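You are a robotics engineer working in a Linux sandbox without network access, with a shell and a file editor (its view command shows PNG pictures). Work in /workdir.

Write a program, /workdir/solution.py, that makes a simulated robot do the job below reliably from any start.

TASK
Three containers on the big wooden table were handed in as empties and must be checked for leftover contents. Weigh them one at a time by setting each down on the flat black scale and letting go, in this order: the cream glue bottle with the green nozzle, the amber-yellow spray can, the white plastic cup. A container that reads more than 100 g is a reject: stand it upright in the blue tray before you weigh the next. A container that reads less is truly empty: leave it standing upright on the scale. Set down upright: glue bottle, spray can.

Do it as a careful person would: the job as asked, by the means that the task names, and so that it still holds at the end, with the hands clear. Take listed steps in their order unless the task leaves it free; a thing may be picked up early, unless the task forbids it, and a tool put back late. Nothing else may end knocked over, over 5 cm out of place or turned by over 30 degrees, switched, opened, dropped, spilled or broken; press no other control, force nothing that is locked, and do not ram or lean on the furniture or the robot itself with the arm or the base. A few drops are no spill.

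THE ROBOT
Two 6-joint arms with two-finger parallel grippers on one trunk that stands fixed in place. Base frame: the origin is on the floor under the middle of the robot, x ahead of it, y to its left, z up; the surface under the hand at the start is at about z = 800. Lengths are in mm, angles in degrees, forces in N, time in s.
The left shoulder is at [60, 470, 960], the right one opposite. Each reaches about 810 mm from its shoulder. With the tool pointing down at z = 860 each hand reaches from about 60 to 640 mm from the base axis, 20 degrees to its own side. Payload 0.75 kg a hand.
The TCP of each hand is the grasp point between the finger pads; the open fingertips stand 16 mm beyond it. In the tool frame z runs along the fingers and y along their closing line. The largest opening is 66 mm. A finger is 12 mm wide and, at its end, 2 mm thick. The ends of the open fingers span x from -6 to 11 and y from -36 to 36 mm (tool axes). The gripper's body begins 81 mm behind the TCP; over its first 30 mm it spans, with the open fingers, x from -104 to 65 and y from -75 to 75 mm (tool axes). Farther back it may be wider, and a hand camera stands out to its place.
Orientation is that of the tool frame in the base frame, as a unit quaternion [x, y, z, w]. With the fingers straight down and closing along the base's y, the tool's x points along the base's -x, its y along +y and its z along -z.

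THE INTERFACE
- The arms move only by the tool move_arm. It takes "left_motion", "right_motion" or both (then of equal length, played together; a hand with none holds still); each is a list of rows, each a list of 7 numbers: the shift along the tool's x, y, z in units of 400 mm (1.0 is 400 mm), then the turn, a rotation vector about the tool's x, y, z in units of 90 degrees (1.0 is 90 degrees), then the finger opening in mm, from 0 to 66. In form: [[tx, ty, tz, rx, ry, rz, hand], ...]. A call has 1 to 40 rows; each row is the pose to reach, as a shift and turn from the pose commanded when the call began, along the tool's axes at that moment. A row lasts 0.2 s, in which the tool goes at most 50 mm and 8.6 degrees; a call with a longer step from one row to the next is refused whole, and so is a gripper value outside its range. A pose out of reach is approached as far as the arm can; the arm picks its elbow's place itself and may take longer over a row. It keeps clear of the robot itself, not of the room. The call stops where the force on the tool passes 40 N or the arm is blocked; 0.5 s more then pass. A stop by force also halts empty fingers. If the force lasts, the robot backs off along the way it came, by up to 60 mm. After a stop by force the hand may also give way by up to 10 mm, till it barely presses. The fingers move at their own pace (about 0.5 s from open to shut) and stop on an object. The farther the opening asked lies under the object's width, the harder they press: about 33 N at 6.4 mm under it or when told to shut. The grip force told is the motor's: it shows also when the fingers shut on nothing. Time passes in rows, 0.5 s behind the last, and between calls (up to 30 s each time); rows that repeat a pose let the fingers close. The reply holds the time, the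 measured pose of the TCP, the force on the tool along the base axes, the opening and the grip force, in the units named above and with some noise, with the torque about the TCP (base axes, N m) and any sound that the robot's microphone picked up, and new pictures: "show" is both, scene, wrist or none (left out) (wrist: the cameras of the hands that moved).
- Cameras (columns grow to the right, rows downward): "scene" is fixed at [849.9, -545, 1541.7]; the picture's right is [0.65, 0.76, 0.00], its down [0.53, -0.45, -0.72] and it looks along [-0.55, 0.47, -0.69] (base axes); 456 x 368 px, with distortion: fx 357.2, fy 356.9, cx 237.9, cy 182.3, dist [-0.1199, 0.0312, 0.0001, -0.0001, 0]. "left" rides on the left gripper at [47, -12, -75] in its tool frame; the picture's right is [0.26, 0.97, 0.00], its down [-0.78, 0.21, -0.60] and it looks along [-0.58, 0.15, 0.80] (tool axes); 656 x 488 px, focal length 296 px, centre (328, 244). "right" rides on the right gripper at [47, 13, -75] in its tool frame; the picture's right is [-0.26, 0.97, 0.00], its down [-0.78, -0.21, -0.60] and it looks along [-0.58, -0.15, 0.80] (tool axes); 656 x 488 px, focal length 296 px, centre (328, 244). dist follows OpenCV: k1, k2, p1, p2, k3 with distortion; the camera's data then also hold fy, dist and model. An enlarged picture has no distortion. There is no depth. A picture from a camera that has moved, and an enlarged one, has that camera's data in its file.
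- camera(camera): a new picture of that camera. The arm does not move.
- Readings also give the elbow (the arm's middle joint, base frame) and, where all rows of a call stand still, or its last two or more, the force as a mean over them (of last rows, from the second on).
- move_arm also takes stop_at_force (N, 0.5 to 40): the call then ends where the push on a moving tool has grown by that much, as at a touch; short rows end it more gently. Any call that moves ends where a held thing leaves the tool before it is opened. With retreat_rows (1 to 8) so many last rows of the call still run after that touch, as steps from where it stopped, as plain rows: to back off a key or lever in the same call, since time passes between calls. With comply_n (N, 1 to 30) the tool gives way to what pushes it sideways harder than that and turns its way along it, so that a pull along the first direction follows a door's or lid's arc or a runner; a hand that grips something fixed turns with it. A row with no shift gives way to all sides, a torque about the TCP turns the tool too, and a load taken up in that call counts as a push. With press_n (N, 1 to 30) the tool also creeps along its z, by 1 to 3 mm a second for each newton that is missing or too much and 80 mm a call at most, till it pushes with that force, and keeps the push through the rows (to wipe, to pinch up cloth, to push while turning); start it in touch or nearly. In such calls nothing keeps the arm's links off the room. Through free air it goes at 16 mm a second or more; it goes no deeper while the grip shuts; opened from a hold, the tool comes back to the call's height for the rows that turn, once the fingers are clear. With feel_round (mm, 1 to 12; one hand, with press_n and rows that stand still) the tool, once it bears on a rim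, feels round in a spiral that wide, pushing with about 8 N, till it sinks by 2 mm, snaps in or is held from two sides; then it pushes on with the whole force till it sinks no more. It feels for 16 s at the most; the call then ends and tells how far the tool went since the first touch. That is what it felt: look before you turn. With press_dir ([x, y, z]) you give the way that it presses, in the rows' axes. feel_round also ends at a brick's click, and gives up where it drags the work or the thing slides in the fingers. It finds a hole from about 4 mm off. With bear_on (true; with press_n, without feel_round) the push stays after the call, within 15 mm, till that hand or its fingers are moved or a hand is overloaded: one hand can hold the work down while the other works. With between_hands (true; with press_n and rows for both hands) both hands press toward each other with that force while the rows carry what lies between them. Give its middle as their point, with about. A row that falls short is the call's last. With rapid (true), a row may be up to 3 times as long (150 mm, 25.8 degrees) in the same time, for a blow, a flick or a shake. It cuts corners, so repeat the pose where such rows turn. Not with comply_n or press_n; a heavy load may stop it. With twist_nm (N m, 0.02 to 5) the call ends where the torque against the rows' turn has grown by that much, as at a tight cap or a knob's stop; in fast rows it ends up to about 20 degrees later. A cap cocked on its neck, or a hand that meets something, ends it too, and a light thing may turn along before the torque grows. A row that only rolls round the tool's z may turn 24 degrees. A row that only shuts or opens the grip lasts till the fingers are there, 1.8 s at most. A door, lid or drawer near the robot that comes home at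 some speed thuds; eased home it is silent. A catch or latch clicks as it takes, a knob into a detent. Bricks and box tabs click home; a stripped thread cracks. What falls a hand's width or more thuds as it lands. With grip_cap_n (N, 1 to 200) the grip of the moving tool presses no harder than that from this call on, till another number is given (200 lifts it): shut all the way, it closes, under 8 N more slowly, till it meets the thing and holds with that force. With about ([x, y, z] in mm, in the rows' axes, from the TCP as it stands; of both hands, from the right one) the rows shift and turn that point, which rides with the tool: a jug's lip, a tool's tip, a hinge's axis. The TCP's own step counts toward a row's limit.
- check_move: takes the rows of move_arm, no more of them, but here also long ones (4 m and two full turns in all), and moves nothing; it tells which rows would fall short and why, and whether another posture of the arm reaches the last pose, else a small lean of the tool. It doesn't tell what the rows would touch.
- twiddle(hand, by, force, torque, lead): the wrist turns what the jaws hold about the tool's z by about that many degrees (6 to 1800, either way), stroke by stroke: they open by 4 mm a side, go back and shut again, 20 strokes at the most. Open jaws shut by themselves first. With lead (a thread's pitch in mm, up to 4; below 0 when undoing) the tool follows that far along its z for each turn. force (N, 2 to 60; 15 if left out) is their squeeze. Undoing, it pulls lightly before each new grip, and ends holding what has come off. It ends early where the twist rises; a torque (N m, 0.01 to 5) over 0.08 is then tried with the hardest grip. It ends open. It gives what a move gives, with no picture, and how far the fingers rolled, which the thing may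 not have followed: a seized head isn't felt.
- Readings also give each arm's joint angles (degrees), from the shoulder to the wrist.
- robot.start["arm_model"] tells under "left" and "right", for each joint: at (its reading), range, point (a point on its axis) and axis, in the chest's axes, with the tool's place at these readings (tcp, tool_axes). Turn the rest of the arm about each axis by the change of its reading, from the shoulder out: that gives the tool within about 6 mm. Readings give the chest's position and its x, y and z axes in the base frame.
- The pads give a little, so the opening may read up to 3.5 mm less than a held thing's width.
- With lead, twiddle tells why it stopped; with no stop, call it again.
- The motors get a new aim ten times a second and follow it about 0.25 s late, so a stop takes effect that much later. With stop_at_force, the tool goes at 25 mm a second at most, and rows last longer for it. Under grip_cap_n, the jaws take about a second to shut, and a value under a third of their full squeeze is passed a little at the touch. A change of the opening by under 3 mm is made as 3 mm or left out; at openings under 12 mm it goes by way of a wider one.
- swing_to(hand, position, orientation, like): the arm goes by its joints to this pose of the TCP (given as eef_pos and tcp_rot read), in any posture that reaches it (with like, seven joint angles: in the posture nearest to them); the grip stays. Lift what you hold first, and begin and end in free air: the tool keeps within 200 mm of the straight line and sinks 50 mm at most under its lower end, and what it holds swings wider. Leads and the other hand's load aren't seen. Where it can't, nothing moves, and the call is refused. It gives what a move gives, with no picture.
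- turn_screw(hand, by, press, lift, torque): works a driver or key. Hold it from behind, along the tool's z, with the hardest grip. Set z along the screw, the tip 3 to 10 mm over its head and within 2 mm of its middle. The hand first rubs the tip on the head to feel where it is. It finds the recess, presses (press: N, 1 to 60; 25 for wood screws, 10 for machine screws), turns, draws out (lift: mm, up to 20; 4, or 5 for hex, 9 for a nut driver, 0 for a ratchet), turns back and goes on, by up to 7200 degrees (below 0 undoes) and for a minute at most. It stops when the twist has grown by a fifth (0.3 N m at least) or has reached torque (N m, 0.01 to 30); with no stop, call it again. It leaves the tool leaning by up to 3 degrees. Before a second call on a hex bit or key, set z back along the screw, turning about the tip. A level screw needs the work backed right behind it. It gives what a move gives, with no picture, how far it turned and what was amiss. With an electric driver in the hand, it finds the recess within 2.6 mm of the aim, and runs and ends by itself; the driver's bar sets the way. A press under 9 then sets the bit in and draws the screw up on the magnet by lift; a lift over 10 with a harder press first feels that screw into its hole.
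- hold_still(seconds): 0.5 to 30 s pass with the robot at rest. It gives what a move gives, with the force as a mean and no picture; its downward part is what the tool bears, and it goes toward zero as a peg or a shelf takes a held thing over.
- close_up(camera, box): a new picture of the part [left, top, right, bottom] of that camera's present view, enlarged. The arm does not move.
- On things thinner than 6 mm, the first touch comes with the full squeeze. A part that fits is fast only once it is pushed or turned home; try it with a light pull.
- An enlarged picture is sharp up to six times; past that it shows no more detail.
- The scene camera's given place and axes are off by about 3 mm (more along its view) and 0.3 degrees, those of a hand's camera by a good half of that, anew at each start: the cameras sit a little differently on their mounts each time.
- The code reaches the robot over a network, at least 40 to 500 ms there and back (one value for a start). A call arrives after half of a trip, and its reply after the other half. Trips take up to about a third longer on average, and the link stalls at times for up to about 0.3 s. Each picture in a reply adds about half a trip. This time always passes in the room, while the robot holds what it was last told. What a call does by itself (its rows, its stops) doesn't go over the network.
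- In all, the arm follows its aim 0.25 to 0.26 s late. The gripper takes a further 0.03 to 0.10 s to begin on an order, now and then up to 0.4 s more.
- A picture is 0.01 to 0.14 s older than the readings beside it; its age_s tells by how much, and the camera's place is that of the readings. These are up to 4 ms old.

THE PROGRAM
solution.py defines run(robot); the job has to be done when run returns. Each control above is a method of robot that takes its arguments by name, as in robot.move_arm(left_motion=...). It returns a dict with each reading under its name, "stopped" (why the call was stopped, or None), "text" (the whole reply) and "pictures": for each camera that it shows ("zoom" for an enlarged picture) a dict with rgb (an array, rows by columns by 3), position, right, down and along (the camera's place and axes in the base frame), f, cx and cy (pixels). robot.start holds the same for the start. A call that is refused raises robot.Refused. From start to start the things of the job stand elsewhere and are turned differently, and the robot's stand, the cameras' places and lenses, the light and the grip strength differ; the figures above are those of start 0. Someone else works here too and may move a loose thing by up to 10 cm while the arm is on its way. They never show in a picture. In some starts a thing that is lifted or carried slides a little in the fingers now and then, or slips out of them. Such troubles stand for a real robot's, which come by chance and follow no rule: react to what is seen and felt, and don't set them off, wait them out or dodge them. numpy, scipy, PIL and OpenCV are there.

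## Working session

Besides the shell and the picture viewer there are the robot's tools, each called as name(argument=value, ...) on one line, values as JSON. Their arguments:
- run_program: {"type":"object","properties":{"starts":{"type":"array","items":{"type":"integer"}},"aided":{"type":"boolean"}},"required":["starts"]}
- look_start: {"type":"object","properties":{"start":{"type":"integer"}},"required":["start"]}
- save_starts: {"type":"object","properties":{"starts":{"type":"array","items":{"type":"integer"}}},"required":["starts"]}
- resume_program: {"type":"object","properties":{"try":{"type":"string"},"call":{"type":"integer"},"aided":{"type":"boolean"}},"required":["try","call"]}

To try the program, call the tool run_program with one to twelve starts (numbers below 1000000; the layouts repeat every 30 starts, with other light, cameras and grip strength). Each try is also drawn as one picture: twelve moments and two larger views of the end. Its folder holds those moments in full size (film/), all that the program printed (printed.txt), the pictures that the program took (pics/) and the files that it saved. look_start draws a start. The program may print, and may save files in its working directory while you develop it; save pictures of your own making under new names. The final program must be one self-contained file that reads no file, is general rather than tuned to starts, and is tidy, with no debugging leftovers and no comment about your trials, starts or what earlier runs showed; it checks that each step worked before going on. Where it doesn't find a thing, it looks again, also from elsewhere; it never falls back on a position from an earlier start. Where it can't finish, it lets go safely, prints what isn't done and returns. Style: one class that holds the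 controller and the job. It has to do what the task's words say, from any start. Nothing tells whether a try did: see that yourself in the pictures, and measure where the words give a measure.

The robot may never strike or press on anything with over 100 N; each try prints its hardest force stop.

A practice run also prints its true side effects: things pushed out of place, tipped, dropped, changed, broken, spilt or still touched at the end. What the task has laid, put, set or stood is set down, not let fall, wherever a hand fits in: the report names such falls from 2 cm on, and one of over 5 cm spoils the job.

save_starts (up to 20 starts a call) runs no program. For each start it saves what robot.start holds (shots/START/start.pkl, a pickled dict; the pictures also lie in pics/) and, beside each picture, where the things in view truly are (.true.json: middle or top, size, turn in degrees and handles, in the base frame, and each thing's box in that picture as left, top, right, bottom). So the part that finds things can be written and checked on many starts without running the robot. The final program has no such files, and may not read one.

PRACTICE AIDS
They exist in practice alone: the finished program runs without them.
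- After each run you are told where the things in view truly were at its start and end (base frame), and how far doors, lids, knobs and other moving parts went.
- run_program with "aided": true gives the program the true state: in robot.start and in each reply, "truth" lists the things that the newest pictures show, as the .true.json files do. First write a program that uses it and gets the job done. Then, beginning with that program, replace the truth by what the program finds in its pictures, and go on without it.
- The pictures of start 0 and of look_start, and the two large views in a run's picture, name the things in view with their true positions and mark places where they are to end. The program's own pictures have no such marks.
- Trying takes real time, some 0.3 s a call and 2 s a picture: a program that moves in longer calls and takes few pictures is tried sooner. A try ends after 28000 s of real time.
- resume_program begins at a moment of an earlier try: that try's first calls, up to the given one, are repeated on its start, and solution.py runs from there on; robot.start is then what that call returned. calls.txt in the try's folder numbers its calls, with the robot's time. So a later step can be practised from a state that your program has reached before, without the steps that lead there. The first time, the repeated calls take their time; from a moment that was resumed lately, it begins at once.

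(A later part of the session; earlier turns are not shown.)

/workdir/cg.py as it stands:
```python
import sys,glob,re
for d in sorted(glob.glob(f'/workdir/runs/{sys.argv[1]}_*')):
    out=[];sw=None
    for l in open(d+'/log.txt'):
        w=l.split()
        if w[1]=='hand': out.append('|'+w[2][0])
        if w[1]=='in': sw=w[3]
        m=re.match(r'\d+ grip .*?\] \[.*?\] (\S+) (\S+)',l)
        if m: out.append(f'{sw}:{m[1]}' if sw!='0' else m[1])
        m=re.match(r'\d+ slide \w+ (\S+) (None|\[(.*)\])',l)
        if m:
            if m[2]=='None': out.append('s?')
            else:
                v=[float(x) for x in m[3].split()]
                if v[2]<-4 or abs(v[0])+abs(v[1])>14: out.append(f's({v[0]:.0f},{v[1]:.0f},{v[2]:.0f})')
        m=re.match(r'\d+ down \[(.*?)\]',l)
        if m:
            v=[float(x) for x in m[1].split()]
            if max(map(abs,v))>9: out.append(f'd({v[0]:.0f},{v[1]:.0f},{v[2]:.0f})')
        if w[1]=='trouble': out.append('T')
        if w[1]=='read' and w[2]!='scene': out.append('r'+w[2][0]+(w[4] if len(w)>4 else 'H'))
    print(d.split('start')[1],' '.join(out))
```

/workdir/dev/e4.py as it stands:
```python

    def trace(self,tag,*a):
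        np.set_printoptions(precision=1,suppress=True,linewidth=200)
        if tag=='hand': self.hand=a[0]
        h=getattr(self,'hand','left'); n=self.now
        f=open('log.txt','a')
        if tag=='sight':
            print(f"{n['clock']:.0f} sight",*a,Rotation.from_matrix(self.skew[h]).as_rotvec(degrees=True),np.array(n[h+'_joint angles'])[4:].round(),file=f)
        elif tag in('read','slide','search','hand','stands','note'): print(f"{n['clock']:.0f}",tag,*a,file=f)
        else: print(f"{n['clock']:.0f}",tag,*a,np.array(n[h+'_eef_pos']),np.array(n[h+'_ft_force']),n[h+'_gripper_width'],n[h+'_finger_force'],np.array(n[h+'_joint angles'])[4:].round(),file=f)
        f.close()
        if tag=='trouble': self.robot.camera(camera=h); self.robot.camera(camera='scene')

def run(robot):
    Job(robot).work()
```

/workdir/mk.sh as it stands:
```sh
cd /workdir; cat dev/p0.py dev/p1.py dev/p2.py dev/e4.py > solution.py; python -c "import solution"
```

View /workdir/m.png

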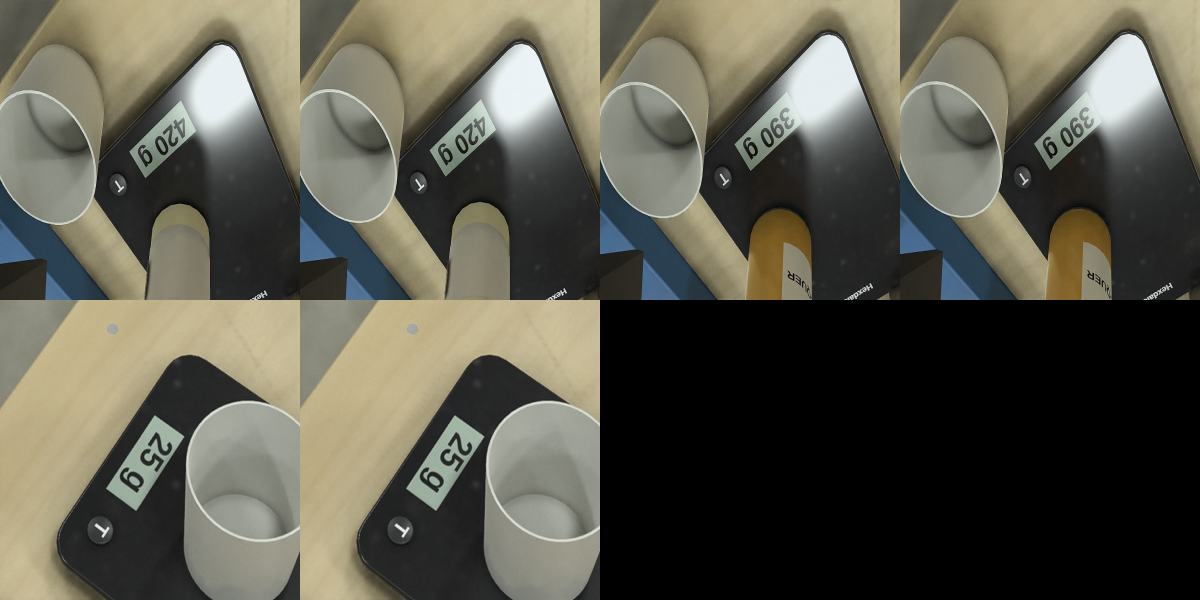

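```bash
cd /workdir && sh mk.sh && tail -3 solution.py
```

```text
def run(robot):
    Job(robot).work()
```

run_program(starts=[123,124,125,126,127,128,129,143,146,148])

```text
start 123: the program ran to its end; ended at 352 s after 229 calls; force stops 0; side effects: none; picture: runs/037_start123/film.png
truly, at the start (base frame, mm): glue bottle middle [382.0, 161.0, 902.0], turned -20.0 degrees; parts scale pan top [468.0, -25.0, 818.0], turned -90.0 degrees; picking tray top [376.0, -372.0, 804.0], turned -88.0 degrees; lacquer spray can middle [510.0, 175.0, 888.0], turned 153.0 degrees; mixing cup middle [298.0, -90.0, 840.0], turned -90.0 degrees; lacquer spray can nozzle middle [510.0, 175.0, 985.0], slid to -0.0 (shut 0.0, open 5.0); parts scale tare button middle [364.0, -80.0, 819.0], slid to -0.0 (shut 0.0, open 2.0); parts scale middle [450.0, -25.0, 809.0], turned -90.0 degrees; picking tray middle [376.0, -372.0, 825.0], turned -88.0 degrees; poplar keystone middle [600.0, -250.0, 815.0], turned -85.0 degrees
truly, at the end (base frame, mm): glue bottle middle [340.0, -471.0, 906.0], turned -72.0 degrees; parts scale pan top [468.0, -25.0, 818.0], turned -90.0 degrees; picking tray top [376.0, -372.0, 804.0], turned -87.0 degrees; lacquer spray can middle [409.0, -288.0, 892.0], turned 135.0 degrees; mixing cup middle [455.0, -18.0, 858.0], turned -97.0 degrees; lacquer spray can nozzle middle [409.0, -288.0, 989.0], slid to -0.0 (shut 0.0, open 5.0); picking tray middle [376.0, -372.0, 825.0], turned -87.0 degrees; parts scale tare button middle [364.0, -80.0, 819.0], slid to -0.0 (shut 0.0, open 2.0)
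truly, parts that move: lacquer spray can nozzle slides from 0 (shut) to 5 (open) mm: -0 at the start, -0 to -0 on the way, -0 at the end; parts scale tare button slides from 0 (shut) to 2 (open) mm: -0 at the start, -0 to -0 on the way, -0 at the end; cordless driver direction switch slides from 0 (shut) to 12 (open) mm: 0 at the start, 0 to 0 on the way, 0 at the end; doweled stile left dowel slides from 0 (shut) to 14 (open) mm: 0 at the start, 0 to 0 on the way, 0 at the end; cordless driver switch slides from 0 (shut) to 12 (open) mm: 0 at the start, 0 to 0 on the way, 0 at the end
bottle: 420 g
can: 390 g
cup: 25 g
Done: bottle -> tray, can -> tray, cup -> scale

start 124: the program ran to its end; ended at 348 s after 229 calls; force stops 0; side effects: none; picture: runs/037_start124/film.png
truly, at the start (base frame, mm): glue bottle middle [316.0, 259.0, 902.0], turned 11.0 degrees; parts scale pan top [468.0, -25.0, 818.0], turned -90.0 degrees; picking tray top [387.0, -465.0, 804.0], turned -84.0 degrees; lacquer spray can middle [496.0, 275.0, 888.0], turned 20.0 degrees; mixing cup middle [298.0, -90.0, 840.0], turned -90.0 degrees; lacquer spray can nozzle middle [496.0, 275.0, 985.0], slid to -0.0 (shut 0.0, open 5.0); parts scale middle [450.0, -25.0, 809.0], turned -90.0 degrees; parts scale tare button middle [364.0, -80.0, 819.0], slid to -0.0 (shut 0.0, open 2.0); picking tray middle [387.0, -465.0, 825.0], turned -84.0 degrees
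truly, at the end (base frame, mm): glue bottle middle [359.0, -553.0, 906.0], turned -61.0 degrees; parts scale pan top [468.0, -25.0, 818.0], turned -90.0 degrees; lacquer spray can middle [397.0, -406.0, 892.0], turned -1.0 degrees; mixing cup middle [457.0, -15.0, 858.0], turned -96.0 degrees; lacquer spray can nozzle middle [397.0, -406.0, 989.0], slid to -0.0 (shut 0.0, open 5.0); picking tray middle [387.0, -465.0, 825.0], turned -84.0 degrees; parts scale tare button middle [364.0, -80.0, 819.0], slid to -0.0 (shut 0.0, open 2.0)
truly, parts that move: lacquer spray can nozzle slides from 0 (shut) to 5 (open) mm: -0 at the start, -0 to -0 on the way, -0 at the end; parts scale tare button slides from 0 (shut) to 2 (open) mm: -0 at the start, -0 to -0 on the way, -0 at the end; cordless driver switch slides from 0 (shut) to 12 (open) mm: 0 at the start, 0 to 0 on the way, 0 at the end; cordless driver direction switch slides from 0 (shut) to 12 (open) mm: 0 at the start, 0 to 0 on the way, 0 at the end; doweled stile left dowel slides from 0 (shut) to 14 (open) mm: 0 at the start, 0 to 0 on the way, 0 at the end; cordless driver bit turns from 0 (shut) to 360 (open) degrees: 0 at the start, 0 to 0 on the way, 0 at the end; doweled stile right dowel slides from 0 (shut) to 14 (open) mm: 0 at the start, 0 to 0 on the way, 0 at the end
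bottle: 420 g
can: 390 g
cup: 25 g
Done: bottle -> tray, can -> tray, cup -> scale

start 125: the program ran to its end; ended at 307 s after 199 calls; force stops 0; side effects: none; picture: runs/037_start125/film.png
truly, at the start (base frame, mm): glue bottle middle [349.0, 363.0, 902.0], turned -145.0 degrees; parts scale pan top [468.0, 75.0, 818.0], turned -90.0 degrees; picking tray top [368.0, -277.0, 804.0], turned -100.0 degrees; lacquer spray can middle [503.0, 208.0, 888.0], turned -93.0 degrees; mixing cup middle [298.0, 10.0, 840.0], turned -90.0 degrees; lacquer spray can nozzle middle [503.0, 208.0, 985.0], slid to -0.0 (shut 0.0, open 5.0); parts scale tare button middle [364.0, 20.0, 819.0], slid to -0.0 (shut 0.0, open 2.0); parts scale middle [450.0, 75.0, 809.0], turned -90.0 degrees; picking tray middle [368.0, -277.0, 825.0], turned -100.0 degrees; poplar keystone middle [600.0, -150.0, 815.0], turned -85.0 degrees
truly, at the end (base frame, mm): glue bottle middle [399.0, -357.0, 906.0], turned 134.0 degrees; parts scale pan top [468.0, 75.0, 818.0], turned -90.0 degrees; picking tray top [368.0, -277.0, 804.0], turned -100.0 degrees; lacquer spray can middle [390.0, -195.0, 892.0], turned -129.0 degrees; mixing cup middle [451.0, 53.0, 858.0], turned -69.0 degrees; lacquer spray can nozzle middle [390.0, -195.0, 989.0], slid to -0.0 (shut 0.0, open 5.0); picking tray middle [368.0, -277.0, 825.0], turned -100.0 degrees; parts scale tare button middle [364.0, 20.0, 819.0], slid to -0.0 (shut 0.0, open 2.0); parts scale middle [450.0, 75.0, 809.0], turned -90.0 degrees
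truly, parts that move: lacquer spray can nozzle slides from 0 (shut) to 5 (open) mm: -0 at the start, -0 to -0 on the way, -0 at the end; parts scale tare button slides from 0 (shut) to 2 (open) mm: -0 at the start, -0 to -0 on the way, -0 at the end; doweled stile left dowel slides from 0 (shut) to 14 (open) mm: 0 at the start, 0 to 0 on the way, 0 at the end; cordless driver direction switch slides from 0 (shut) to 12 (open) mm: 0 at the start, 0 to 0 on the way, 0 at the end; cordless driver switch slides from 0 (shut) to 12 (open) mm: 0 at the start, 0 to 0 on the way, 0 at the end
bottle: 420 g
can: 390 g
cup: 25 g
Done: bottle -> tray, can -> tray, cup -> scale

start 126: the program ran to its end; ended at 294 s after 235 calls; force stops 0; side effects: none; picture: runs/037_start126/film.png
truly, at the start (base frame, mm): glue bottle middle [368.0, 219.0, 902.0], turned 57.0 degrees; parts scale pan top [468.0, 75.0, 818.0], turned -90.0 degrees; picking tray top [345.0, -283.0, 804.0], turned 92.0 degrees; lacquer spray can middle [523.0, 310.0, 888.0], turned 178.0 degrees; mixing cup middle [298.0, 10.0, 840.0], turned -90.0 degrees; parts scale tare button middle [364.0, 20.0, 819.0], slid to -0.0 (shut 0.0, open 2.0); parts scale middle [450.0, 75.0, 809.0], turned -90.0 degrees; picking tray middle [345.0, -283.0, 825.0], turned 92.0 degrees; lacquer spray can nozzle middle [523.0, 310.0, 985.0], slid to -0.0 (shut 0.0, open 5.0); poplar keystone middle [600.0, -150.0, 815.0], turned -85.0 degrees; rough poplar panel middle [620.0, -360.0, 809.0], turned -88.0 degrees
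truly, at the end (base frame, mm): glue bottle middle [393.0, -378.0, 906.0], turned 1.0 degrees; picking tray top [345.0, -283.0, 804.0], turned 92.0 degrees; lacquer spray can middle [334.0, -298.0, 892.0], turned 132.0 degrees; mixing cup middle [457.0, 61.0, 858.0], turned -63.0 degrees; lacquer spray can nozzle middle [334.0, -298.0, 989.0], slid to -0.0 (shut 0.0, open 5.0); picking tray middle [345.0, -283.0, 825.0], turned 92.0 degrees; parts scale tare button middle [364.0, 20.0, 819.0], slid to -0.0 (shut 0.0, open 2.0)
truly, parts that move: parts scale tare button slides from 0 (shut) to 2 (open) mm: -0 at the start, -0 to -0 on the way, -0 at the end; lacquer spray can nozzle slides from 0 (shut) to 5 (open) mm: -0 at the start, -0 to -0 on the way, -0 at the end; cordless driver direction switch slides from 0 (shut) to 12 (open) mm: 0 at the start, 0 to 0 on the way, 0 at the end; cordless driver switch slides from 0 (shut) to 12 (open) mm: 0 at the start, 0 to 0 on the way, 0 at the end; doweled stile left dowel slides from 0 (shut) to 14 (open) mm: 0 at the start, 0 to 0 on the way, 0 at the end
bottle: 420 g
can: 390 g
cup: 25 g
Done: bottle -> tray, can -> tray, cup -> scale

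start 127: the program ran to its end; ended at 338 s after 222 calls; force stops 0; side effects: none; picture: runs/037_start127/film.png
truly, at the start (base frame, mm): glue bottle middle [447.0, 314.0, 902.0], turned -111.0 degrees; parts scale pan top [518.0, 75.0, 818.0], turned -90.0 degrees; picking tray top [424.0, -230.0, 804.0], turned -95.0 degrees; lacquer spray can middle [563.0, 293.0, 888.0], turned 73.0 degrees; mixing cup middle [348.0, 10.0, 840.0], turned -90.0 degrees; picking tray middle [424.0, -230.0, 825.0], turned -95.0 degrees; parts scale tare button middle [414.0, 20.0, 819.0], slid to -0.0 (shut 0.0, open 2.0); lacquer spray can nozzle middle [563.0, 293.0, 985.0], slid to -0.0 (shut 0.0, open 5.0); parts scale middle [500.0, 75.0, 809.0], turned -90.0 degrees; poplar keystone middle [650.0, -150.0, 815.0], turned -85.0 degrees
truly, at the end (base frame, mm): glue bottle middle [450.0, -323.0, 906.0], turned 179.0 degrees; parts scale pan top [518.0, 75.0, 818.0], turned -90.0 degrees; picking tray top [424.0, -230.0, 804.0], turned -95.0 degrees; lacquer spray can middle [454.0, -177.0, 892.0], turned 46.0 degrees; mixing cup middle [492.0, 64.0, 858.0], turned -71.0 degrees; lacquer spray can nozzle middle [454.0, -177.0, 989.0], slid to -0.0 (shut 0.0, open 5.0); picking tray middle [424.0, -230.0, 825.0], turned -95.0 degrees
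truly, parts that move: parts scale tare button slides from 0 (shut) to 2 (open) mm: -0 at the start, -0 to -0 on the way, -0 at the end; lacquer spray can nozzle slides from 0 (shut) to 5 (open) mm: -0 at the start, -0 to -0 on the way, -0 at the end; doweled stile left dowel slides from 0 (shut) to 14 (open) mm: 0 at the start, 0 to 0 on the way, 0 at the end; cordless driver direction switch slides from 0 (shut) to 12 (open) mm: 0 at the start, 0 to 0 on the way, 0 at the end
bottle: 420 g
can: 390 g
cup: 25 g
Done: bottle -> tray, can -> tray, cup -> scale

start 128: the program ran to its end; ended at 252 s after 215 calls; force stops 0; side effects: none; picture: runs/037_start128/film.png
truly, at the start (base frame, mm): glue bottle middle [362.0, 210.0, 902.0], turned 27.0 degrees; parts scale pan top [468.0, -25.0, 818.0], turned -90.0 degrees; picking tray top [385.0, -408.0, 804.0], turned -82.0 degrees; lacquer spray can middle [501.0, 203.0, 888.0], turned 102.0 degrees; mixing cup middle [298.0, -90.0, 840.0], turned -90.0 degrees; lacquer spray can nozzle middle [501.0, 203.0, 985.0], slid to -0.0 (shut 0.0, open 5.0); parts scale tare button middle [364.0, -80.0, 819.0], slid to -0.0 (shut 0.0, open 2.0); parts scale middle [450.0, -25.0, 809.0], turned -90.0 degrees; picking tray middle [385.0, -408.0, 825.0], turned -82.0 degrees; poplar keystone middle [600.0, -250.0, 815.0], turned -85.0 degrees
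truly, at the end (base frame, mm): glue bottle middle [350.0, -506.0, 906.0], turned -45.0 degrees; parts scale pan top [468.0, -25.0, 818.0], turned -90.0 degrees; picking tray top [385.0, -408.0, 804.0], turned -82.0 degrees; lacquer spray can middle [398.0, -322.0, 892.0], turned 45.0 degrees; mixing cup middle [462.0, -15.0, 858.0], turned -60.0 degrees; lacquer spray can nozzle middle [398.0, -322.0, 989.0], slid to -0.0 (shut 0.0, open 5.0); picking tray middle [385.0, -408.0, 825.0], turned -82.0 degrees; parts scale tare button middle [364.0, -80.0, 819.0], slid to -0.0 (shut 0.0, open 2.0)
truly, parts that move: lacquer spray can nozzle slides from 0 (shut) to 5 (open) mm: -0 at the start, -0 to -0 on the way, -0 at the end; parts scale tare button slides from 0 (shut) to 2 (open) mm: -0 at the start, -0 to -0 on the way, -0 at the end; cordless driver switch slides from 0 (shut) to 12 (open) mm: 0 at the start, 0 to 0 on the way, 0 at the end; cordless driver direction switch slides from 0 (shut) to 12 (open) mm: 0 at the start, 0 to 0 on the way, 0 at the end; doweled stile left dowel slides from 0 (shut) to 14 (open) mm: 0 at the start, 0 to 0 on the way, 0 at the end
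bottle: 420 g
can: 390 g
cup: 25 g
Done: bottle -> tray, can -> tray, cup -> scale

start 129: the program ran to its end; ended at 396 s after 298 calls; force stops 0; side effects: none; picture: runs/037_start129/film.png
truly, at the start (base frame, mm): glue bottle middle [365.0, 148.0, 902.0], turned 160.0 degrees; parts scale pan top [468.0, -25.0, 818.0], turned -90.0 degrees; picking tray top [370.0, -354.0, 804.0], turned 90.0 degrees; lacquer spray can middle [470.0, 244.0, 888.0], turned -1.0 degrees; mixing cup middle [298.0, -90.0, 840.0], turned -90.0 degrees; lacquer spray can nozzle middle [470.0, 244.0, 985.0], slid to -0.0 (shut 0.0, open 5.0); parts scale tare button middle [364.0, -80.0, 819.0], slid to -0.0 (shut 0.0, open 2.0); parts scale middle [450.0, -25.0, 809.0], turned -90.0 degrees; picking tray middle [370.0, -354.0, 825.0], turned 90.0 degrees; poplar keystone middle [600.0, -250.0, 815.0], turned -85.0 degrees
truly, at the end (base frame, mm): glue bottle middle [406.0, -426.0, 906.0], turned 109.0 degrees; parts scale pan top [468.0, -25.0, 818.0], turned -90.0 degrees; picking tray top [370.0, -354.0, 804.0], turned 91.0 degrees; lacquer spray can middle [390.0, -270.0, 892.0], turned 26.0 degrees; mixing cup middle [464.0, 10.0, 858.0], turned -85.0 degrees; lacquer spray can nozzle middle [390.0, -270.0, 989.0], slid to -0.0 (shut 0.0, open 5.0); picking tray middle [370.0, -354.0, 825.0], turned 91.0 degrees; parts scale tare button middle [364.0, -80.0, 819.0], slid to -0.0 (shut 0.0, open 2.0)
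truly, parts that move: lacquer spray can nozzle slides from 0 (shut) to 5 (open) mm: -0 at the start, -0 to -0 on the way, -0 at the end; parts scale tare button slides from 0 (shut) to 2 (open) mm: -0 at the start, -0 to -0 on the way, -0 at the end; doweled stile left dowel slides from 0 (shut) to 14 (open) mm: 0 at the start, 0 to 0 on the way, 0 at the end; cordless driver switch slides from 0 (shut) to 12 (open) mm: 0 at the start, 0 to 0 on the way, 0 at the end; cordless driver direction switch slides from 0 (shut) to 12 (open) mm: 0 at the start, 0 to 0 on the way, 0 at the end
bottle: 420 g
can: 390 g
can: it is not seen where it was
cup: it is not seen where it was
cup: 25 g
Done: bottle -> tray, can -> tray, cup -> scale

start 143: the program ran to its end; ended at 335 s after 249 calls; force stops 0; side effects: lacquer can tipped; lacquer can was dropped, not set down; picture: runs/037_start143/film.png
truly, at the start (base frame, mm): glue bottle middle [339.0, 173.0, 902.0], turned -154.0 degrees; parts scale pan top [468.0, 25.0, 818.0], turned -90.0 degrees; picking tray top [362.0, -298.0, 804.0], turned 85.0 degrees; lacquer spray can middle [507.0, 308.0, 888.0], turned 91.0 degrees; mixing cup middle [298.0, -40.0, 840.0], turned -90.0 degrees; parts scale tare button middle [364.0, -30.0, 819.0], slid to -0.0 (shut 0.0, open 2.0); picking tray middle [362.0, -298.0, 825.0], turned 85.0 degrees; parts scale middle [450.0, 25.0, 809.0], turned -90.0 degrees; lacquer spray can nozzle middle [507.0, 308.0, 985.0], slid to -0.0 (shut 0.0, open 5.0); poplar keystone middle [600.0, -200.0, 815.0], turned -85.0 degrees
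truly, at the end (base frame, mm): glue bottle middle [419.0, -395.0, 906.0], turned 149.0 degrees; parts scale pan top [468.0, 25.0, 818.0], turned -90.0 degrees; lacquer spray can middle [373.0, -309.0, 837.0], turned -98.0 degrees; mixing cup middle [298.0, -40.0, 840.0], turned -90.0 degrees; picking tray middle [363.0, -298.0, 825.0], turned 85.0 degrees; lacquer spray can nozzle middle [469.0, -321.0, 837.0], slid to -0.0 (shut 0.0, open 5.0); parts scale tare button middle [364.0, -30.0, 819.0], slid to -0.0 (shut 0.0, open 2.0)
truly, parts that move: parts scale tare button slides from 0 (shut) to 2 (open) mm: -0 at the start, -0 to -0 on the way, -0 at the end; lacquer spray can nozzle slides from 0 (shut) to 5 (open) mm: -0 at the start, -0 to -0 on the way, -0 at the end; doweled stile left dowel slides from 0 (shut) to 14 (open) mm: 0 at the start, 0 to 0 on the way, 0 at the end; cordless driver switch slides from 0 (shut) to 12 (open) mm: 0 at the start, 0 to 0 on the way, 0 at the end; cordless driver direction switch slides from 0 (shut) to 12 (open) mm: 0 at the start, 0 to 0 on the way, 0 at the end
bottle: 420 g
can: 390 g
can: it is not seen standing where it was put
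can: it is not seen where it was
can: it is not seen where it was
can: it is not seen where it was
can: it is not seen where it was
can: it is not seen where it was
Not done: can, cup (the can did not get to the tray)

start 146: the program ran to its end; ended at 247 s after 192 calls; force stops 0; side effects: none; picture: runs/037_start146/film.png
truly, at the start (base frame, mm): glue bottle middle [392.0, 168.0, 902.0], turned 108.0 degrees; parts scale pan top [518.0, 25.0, 818.0], turned -90.0 degrees; picking tray top [414.0, -317.0, 804.0], turned -78.0 degrees; lacquer spray can middle [414.0, 275.0, 888.0], turned 69.0 degrees; mixing cup middle [348.0, -40.0, 840.0], turned -90.0 degrees; lacquer spray can nozzle middle [414.0, 275.0, 985.0], slid to -0.0 (shut 0.0, open 5.0); parts scale tare button middle [414.0, -30.0, 819.0], slid to -0.0 (shut 0.0, open 2.0); parts scale middle [500.0, 25.0, 809.0], turned -90.0 degrees; picking tray middle [414.0, -317.0, 825.0], turned -78.0 degrees; poplar keystone middle [650.0, -200.0, 815.0], turned -85.0 degrees
truly, at the end (base frame, mm): glue bottle middle [382.0, -396.0, 906.0], turned 54.0 degrees; parts scale pan top [518.0, 25.0, 818.0], turned -90.0 degrees; picking tray top [414.0, -317.0, 804.0], turned -78.0 degrees; lacquer spray can middle [362.0, -239.0, 892.0], turned -11.0 degrees; mixing cup middle [492.0, 23.0, 858.0], turned -84.0 degrees; lacquer spray can nozzle middle [362.0, -239.0, 989.0], slid to -0.0 (shut 0.0, open 5.0); picking tray middle [414.0, -317.0, 825.0], turned -78.0 degrees
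truly, parts that move: lacquer spray can nozzle slides from 0 (shut) to 5 (open) mm: -0 at the start, -0 to -0 on the way, -0 at the end; parts scale tare button slides from 0 (shut) to 2 (open) mm: -0 at the start, -0 to -0 on the way, -0 at the end; cordless driver switch slides from 0 (shut) to 12 (open) mm: 0 at the start, 0 to 0 on the way, 0 at the end; cordless driver direction switch slides from 0 (shut) to 12 (open) mm: 0 at the start, 0 to 0 on the way, 0 at the end; doweled stile left dowel slides from 0 (shut) to 14 (open) mm: 0 at the start, 0 to 0 on the way, 0 at the end
bottle: 420 g
can: 398 g
cup: 25 g
Done: bottle -> tray, can -> tray, cup -> scale

start 148: the program ran to its end; ended at 244 s after 183 calls; force stops 0; side effects: none; picture: runs/037_start148/film.png
truly, at the start (base frame, mm): glue bottle middle [436.0, 303.0, 902.0], turned 158.0 degrees; parts scale pan top [518.0, 25.0, 818.0], turned -90.0 degrees; picking tray top [450.0, -300.0, 804.0], turned -90.0 degrees; lacquer spray can middle [487.0, 180.0, 888.0], turned 58.0 degrees; mixing cup middle [348.0, -40.0, 840.0], turned -90.0 degrees; lacquer spray can nozzle middle [487.0, 180.0, 985.0], slid to -0.0 (shut 0.0, open 5.0); parts scale tare button middle [414.0, -30.0, 819.0], slid to -0.0 (shut 0.0, open 2.0); picking tray middle [450.0, -300.0, 825.0], turned -90.0 degrees; parts scale middle [500.0, 25.0, 809.0], turned -90.0 degrees; poplar keystone middle [650.0, -200.0, 815.0], turned -85.0 degrees
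truly, at the end (base frame, mm): glue bottle middle [494.0, -398.0, 906.0], turned 80.0 degrees; parts scale pan top [518.0, 25.0, 818.0], turned -90.0 degrees; picking tray top [450.0, -300.0, 804.0], turned -90.0 degrees; lacquer spray can middle [429.0, -304.0, 892.0], turned 6.0 degrees; mixing cup middle [504.0, 20.0, 858.0], turned -75.0 degrees; lacquer spray can nozzle middle [429.0, -304.0, 989.0], slid to -0.0 (shut 0.0, open 5.0); picking tray middle [450.0, -300.0, 825.0], turned -90.0 degrees
truly, parts that move: lacquer spray can nozzle slides from 0 (shut) to 5 (open) mm: -0 at the start, -0 to -0 on the way, -0 at the end; parts scale tare button slides from 0 (shut) to 2 (open) mm: -0 at the start, -0 to -0 on the way, -0 at the end; doweled stile left dowel slides from 0 (shut) to 14 (open) mm: 0 at the start, 0 to 0 on the way, 0 at the end; cordless driver switch slides from 0 (shut) to 12 (open) mm: 0 at the start, 0 to 0 on the way, 0 at the end
bottle: 420 g
can: 390 g
cup: 25 g
Done: bottle -> tray, can -> tray, cup -> scale
```

```bash
cd /workdir && python cg.py 037 | cut -c1-250; grep -h "note gap" runs/037_start*/log.txt | awk '{print $4, $NF}' | awk '{printf "%s:%.0f ", $1, $2}'; echo; awk '$1>150' runs/037_start143/log.txt | grep -v " search " | cut -c1-150 | head -42
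```

```text
123 |l 27.7 rl0.91 rl0.91 |r 27.4 |l 65.3 15:65.3 23:63.4 rl0.91 rl0.91 |r 64.4 |r 5.3 rl0.91 rl0.91
124 |l 27.0 rl0.9 rl0.9 |r 28.1 |l 64.4 s(10,-5,1) rl0.9 rl0.9 |r 65.5 -15:65.1 -23:63.6 |r 4.8
125 |l 28.8 rl0.91 rl0.91 |r 28.4 |l 64.1 rl0.9 rl0.9 |r 65.5 -15:63.7 |l 4.0 s? s? rl0.91 rl0.91
126 |l 27.6 |r 29.0 |l 63.4 |r 65.3 -15:64.8 -23:65.3 -8:63.6 |l 3.4 s? s?
127 |l 27.6 |r 27.6 s(-6,-2,-5) |l 63.3 |r 64.8 -15:64.8 -23:63.3 |l 5.9 s? s?
128 |l 27.9 rl0.9 rl0.9 |r 27.5 |l 64.9 15:63.2 s(6,-3,-5) rl0.9 rl0.9 |r 64.3 |l 7.1 s? s? rl0.9 rl0.9
129 |l 29.1 |r 26.5 s(5,10,-3) |l 65.0 15:65.5 23:64.5 s(2,-4,-6) d(2,-6,-9) |r 65.0 T |r 65.0 -15:65.5 -23:63.7 |l T |r 4.7
143 |l 27.2 rl0.91 rl0.91 |r 26.6 |l 64.7 15:63.8 rl0.91 rl0.91 |r 64.1 d(5,1,-10) T |r T |r T |r T |r T |r T
146 |l 35:30.0 |r 27.3 |l 65.1 15:64.5 s(7,-7,2) |r 63.7 |l 5.7 s? s?
148 |l 27.4 rl0.9 rl0.9 |r 29.3 |l 64.2 rl0.9 rl0.9 |r 63.8 s(14,-8,4) |l 7.2 s? s? rl0.91 rl0.91
0.68:50 0.68:51 0.69:35 0.72:45 0.68:55 0.76:43 0.74:44 0.69:49 0.7:47 0.74:58 0.65:53 0.69:47 0.68:44 0.68:47 0.69:48 0.66:50 0.65:51 0.61:53 0.67:49 0.59:52 0.72:50 0.74:47 0.74:48 0.65:53 0.7:57 0.61:56 0.75:44 0.46:-5 0.35:15 0.74:41 0.69:39 0.68:33 0.74:44 0.68:52 0.54:10 0.51:8 0.51:12 0.35:0 0.26:0 0.24:0 0.26:0 0.23:0 0.24:0 0.23:0 0.68:37 0.74:51 0.63:47 0.74:49 0.73:46 
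154 carried [ 6.3  1.7 47.3] [466.2  16.  983.8] [-14.5  17.3  -6.5] 63.8 33.3 [-3. 34. -7.]
154 slide can 0.66 [ 3.4 -1.5  0.4]
164 down [ 2.1 -3.7 -4.7] [466.9  11.7 931.8] [ 2.8 -5.2  7.3] 63.8 33.0 [  1.  28. -10.]
169 note gap 0.68 [ 27.8 -44.5  38. ] 52.431946935340385
171 stands 0.62
174 read scene hidden
177 read left 390 0.91
177 read left 390 0.91
181 hand right tray
184 sight right can [ 11.   -9.2 168.2] -14.3 [473.1  24.6 820.1] 0.56 [-1.   4.5  1.1] [-0. 36.  0.]
186 sight right can [ -0.7  -3.4 107. ] -3.8 [473.8  19.1 822.3] 0.56 [0.2 5.1 2.5] [ 1. 32. -3.]
188 sight right can [ 9.8 -2.  70.3] -1.9 [473.   15.6 824.2] 0.55 [0.8 5.3 4.6] [ 0. 30. -2.]
191 sight right can [-24.8  -0.8  15. ] 1.5 [469.3  14.3 826.8] 0.65 [0.1 5.9 4.2] [-1. 21. -3.]
192 sight right can [-26.3  -1.8  14.8] 0.7 [469.5  14.6 826.2] 0.6 [-0.   5.9  4.2] [-1. 21. -2.]
194 sight right can [-26.8  -2.1  14.5] 0.5 [469.3  14.3 826.3] 0.64 [-0.1  5.9  4.3] [-1. 21. -2.]
197 in 45 0 [ 0.3 -0.3  0.1] [469.   14.6 944.2] [-15.  -16.8  -1.2] 66.1 0.1 [-1. 27. -3.]
199 grip [469.2  15.1 944.2] [-6.7 -9.6  2.7] 64.1 33.4 [-1. 27. -3.]
204 lifted [1.  2.3 3.2] [470.1  16.9 977.4] [11.6 15.6 -7.1] 64.1 32.7 [-0. 32. -4.]
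204 slide can 0.57 [1.9 1.9 3.1]
211 carried [ 1.9  8.2 83.4] [ 338.6 -320.2 1013.5] [11.2 10.5 -2.2] 64.1 32.7 [-40.  36.  56.]
211 slide can 0.4 [ 1.7 -0.1  2.9]
227 down [ 4.6  1.2 -9.6] [ 342.4 -321.3  920.6] [3.2 1.8 5.5] 64.1 32.9 [-75.  24.  93.]
231 note gap 0.54 [ 9.7 -0.  17.1] 9.62170084937658
237 note gap 0.51 [ 8.3 -1.1 16.5] 8.34548079620173
243 note gap 0.51 [11.9  0.6 18.2] 11.843324551706539
248 note gap 0.35 None None
251 trouble it is not seen standing where it was put [ 171.5 -322.4 1034.1] [  1.3   2.1 -13.5] 66.1 0.2 [-44.  93. 106.]
260 note gap 0.26 None None
265 hand right tray
269 trouble it is not seen where it was [ 329.4 -306.4 1074.9] [0.8 0.1 7.6] 66.1 0.0 [-35.  71.  70.]
274 note gap 0.24 None None
279 hand right tray
283 trouble it is not seen where it was [ 318.2 -308.8 1070.9] [-0.6 -0.4  7.5] 66.1 0.0 [-35.  70.  72.]
288 note gap 0.26 None None
293 hand right tray
297 trouble it is not seen where it was [ 319.2 -306.4 1068.5] [1.6 0.6 7.2] 66.1 0.1 [-35.  71.  73.]
302 note gap 0.23 None None
307 hand right tray
311 trouble it is not seen where it was [ 317.9 -306.6 1068.4] [1.1 0.7 7.3] 66.1 0.1 [-35.  71.  74.]
316 note gap 0.24 None None
321 hand right tray
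325 trouble it is not seen where it was [ 317.4 -305.3 1066.6] [0.6 0.1 7.5] 66.1 0.1 [-36.  71.  75.]
```

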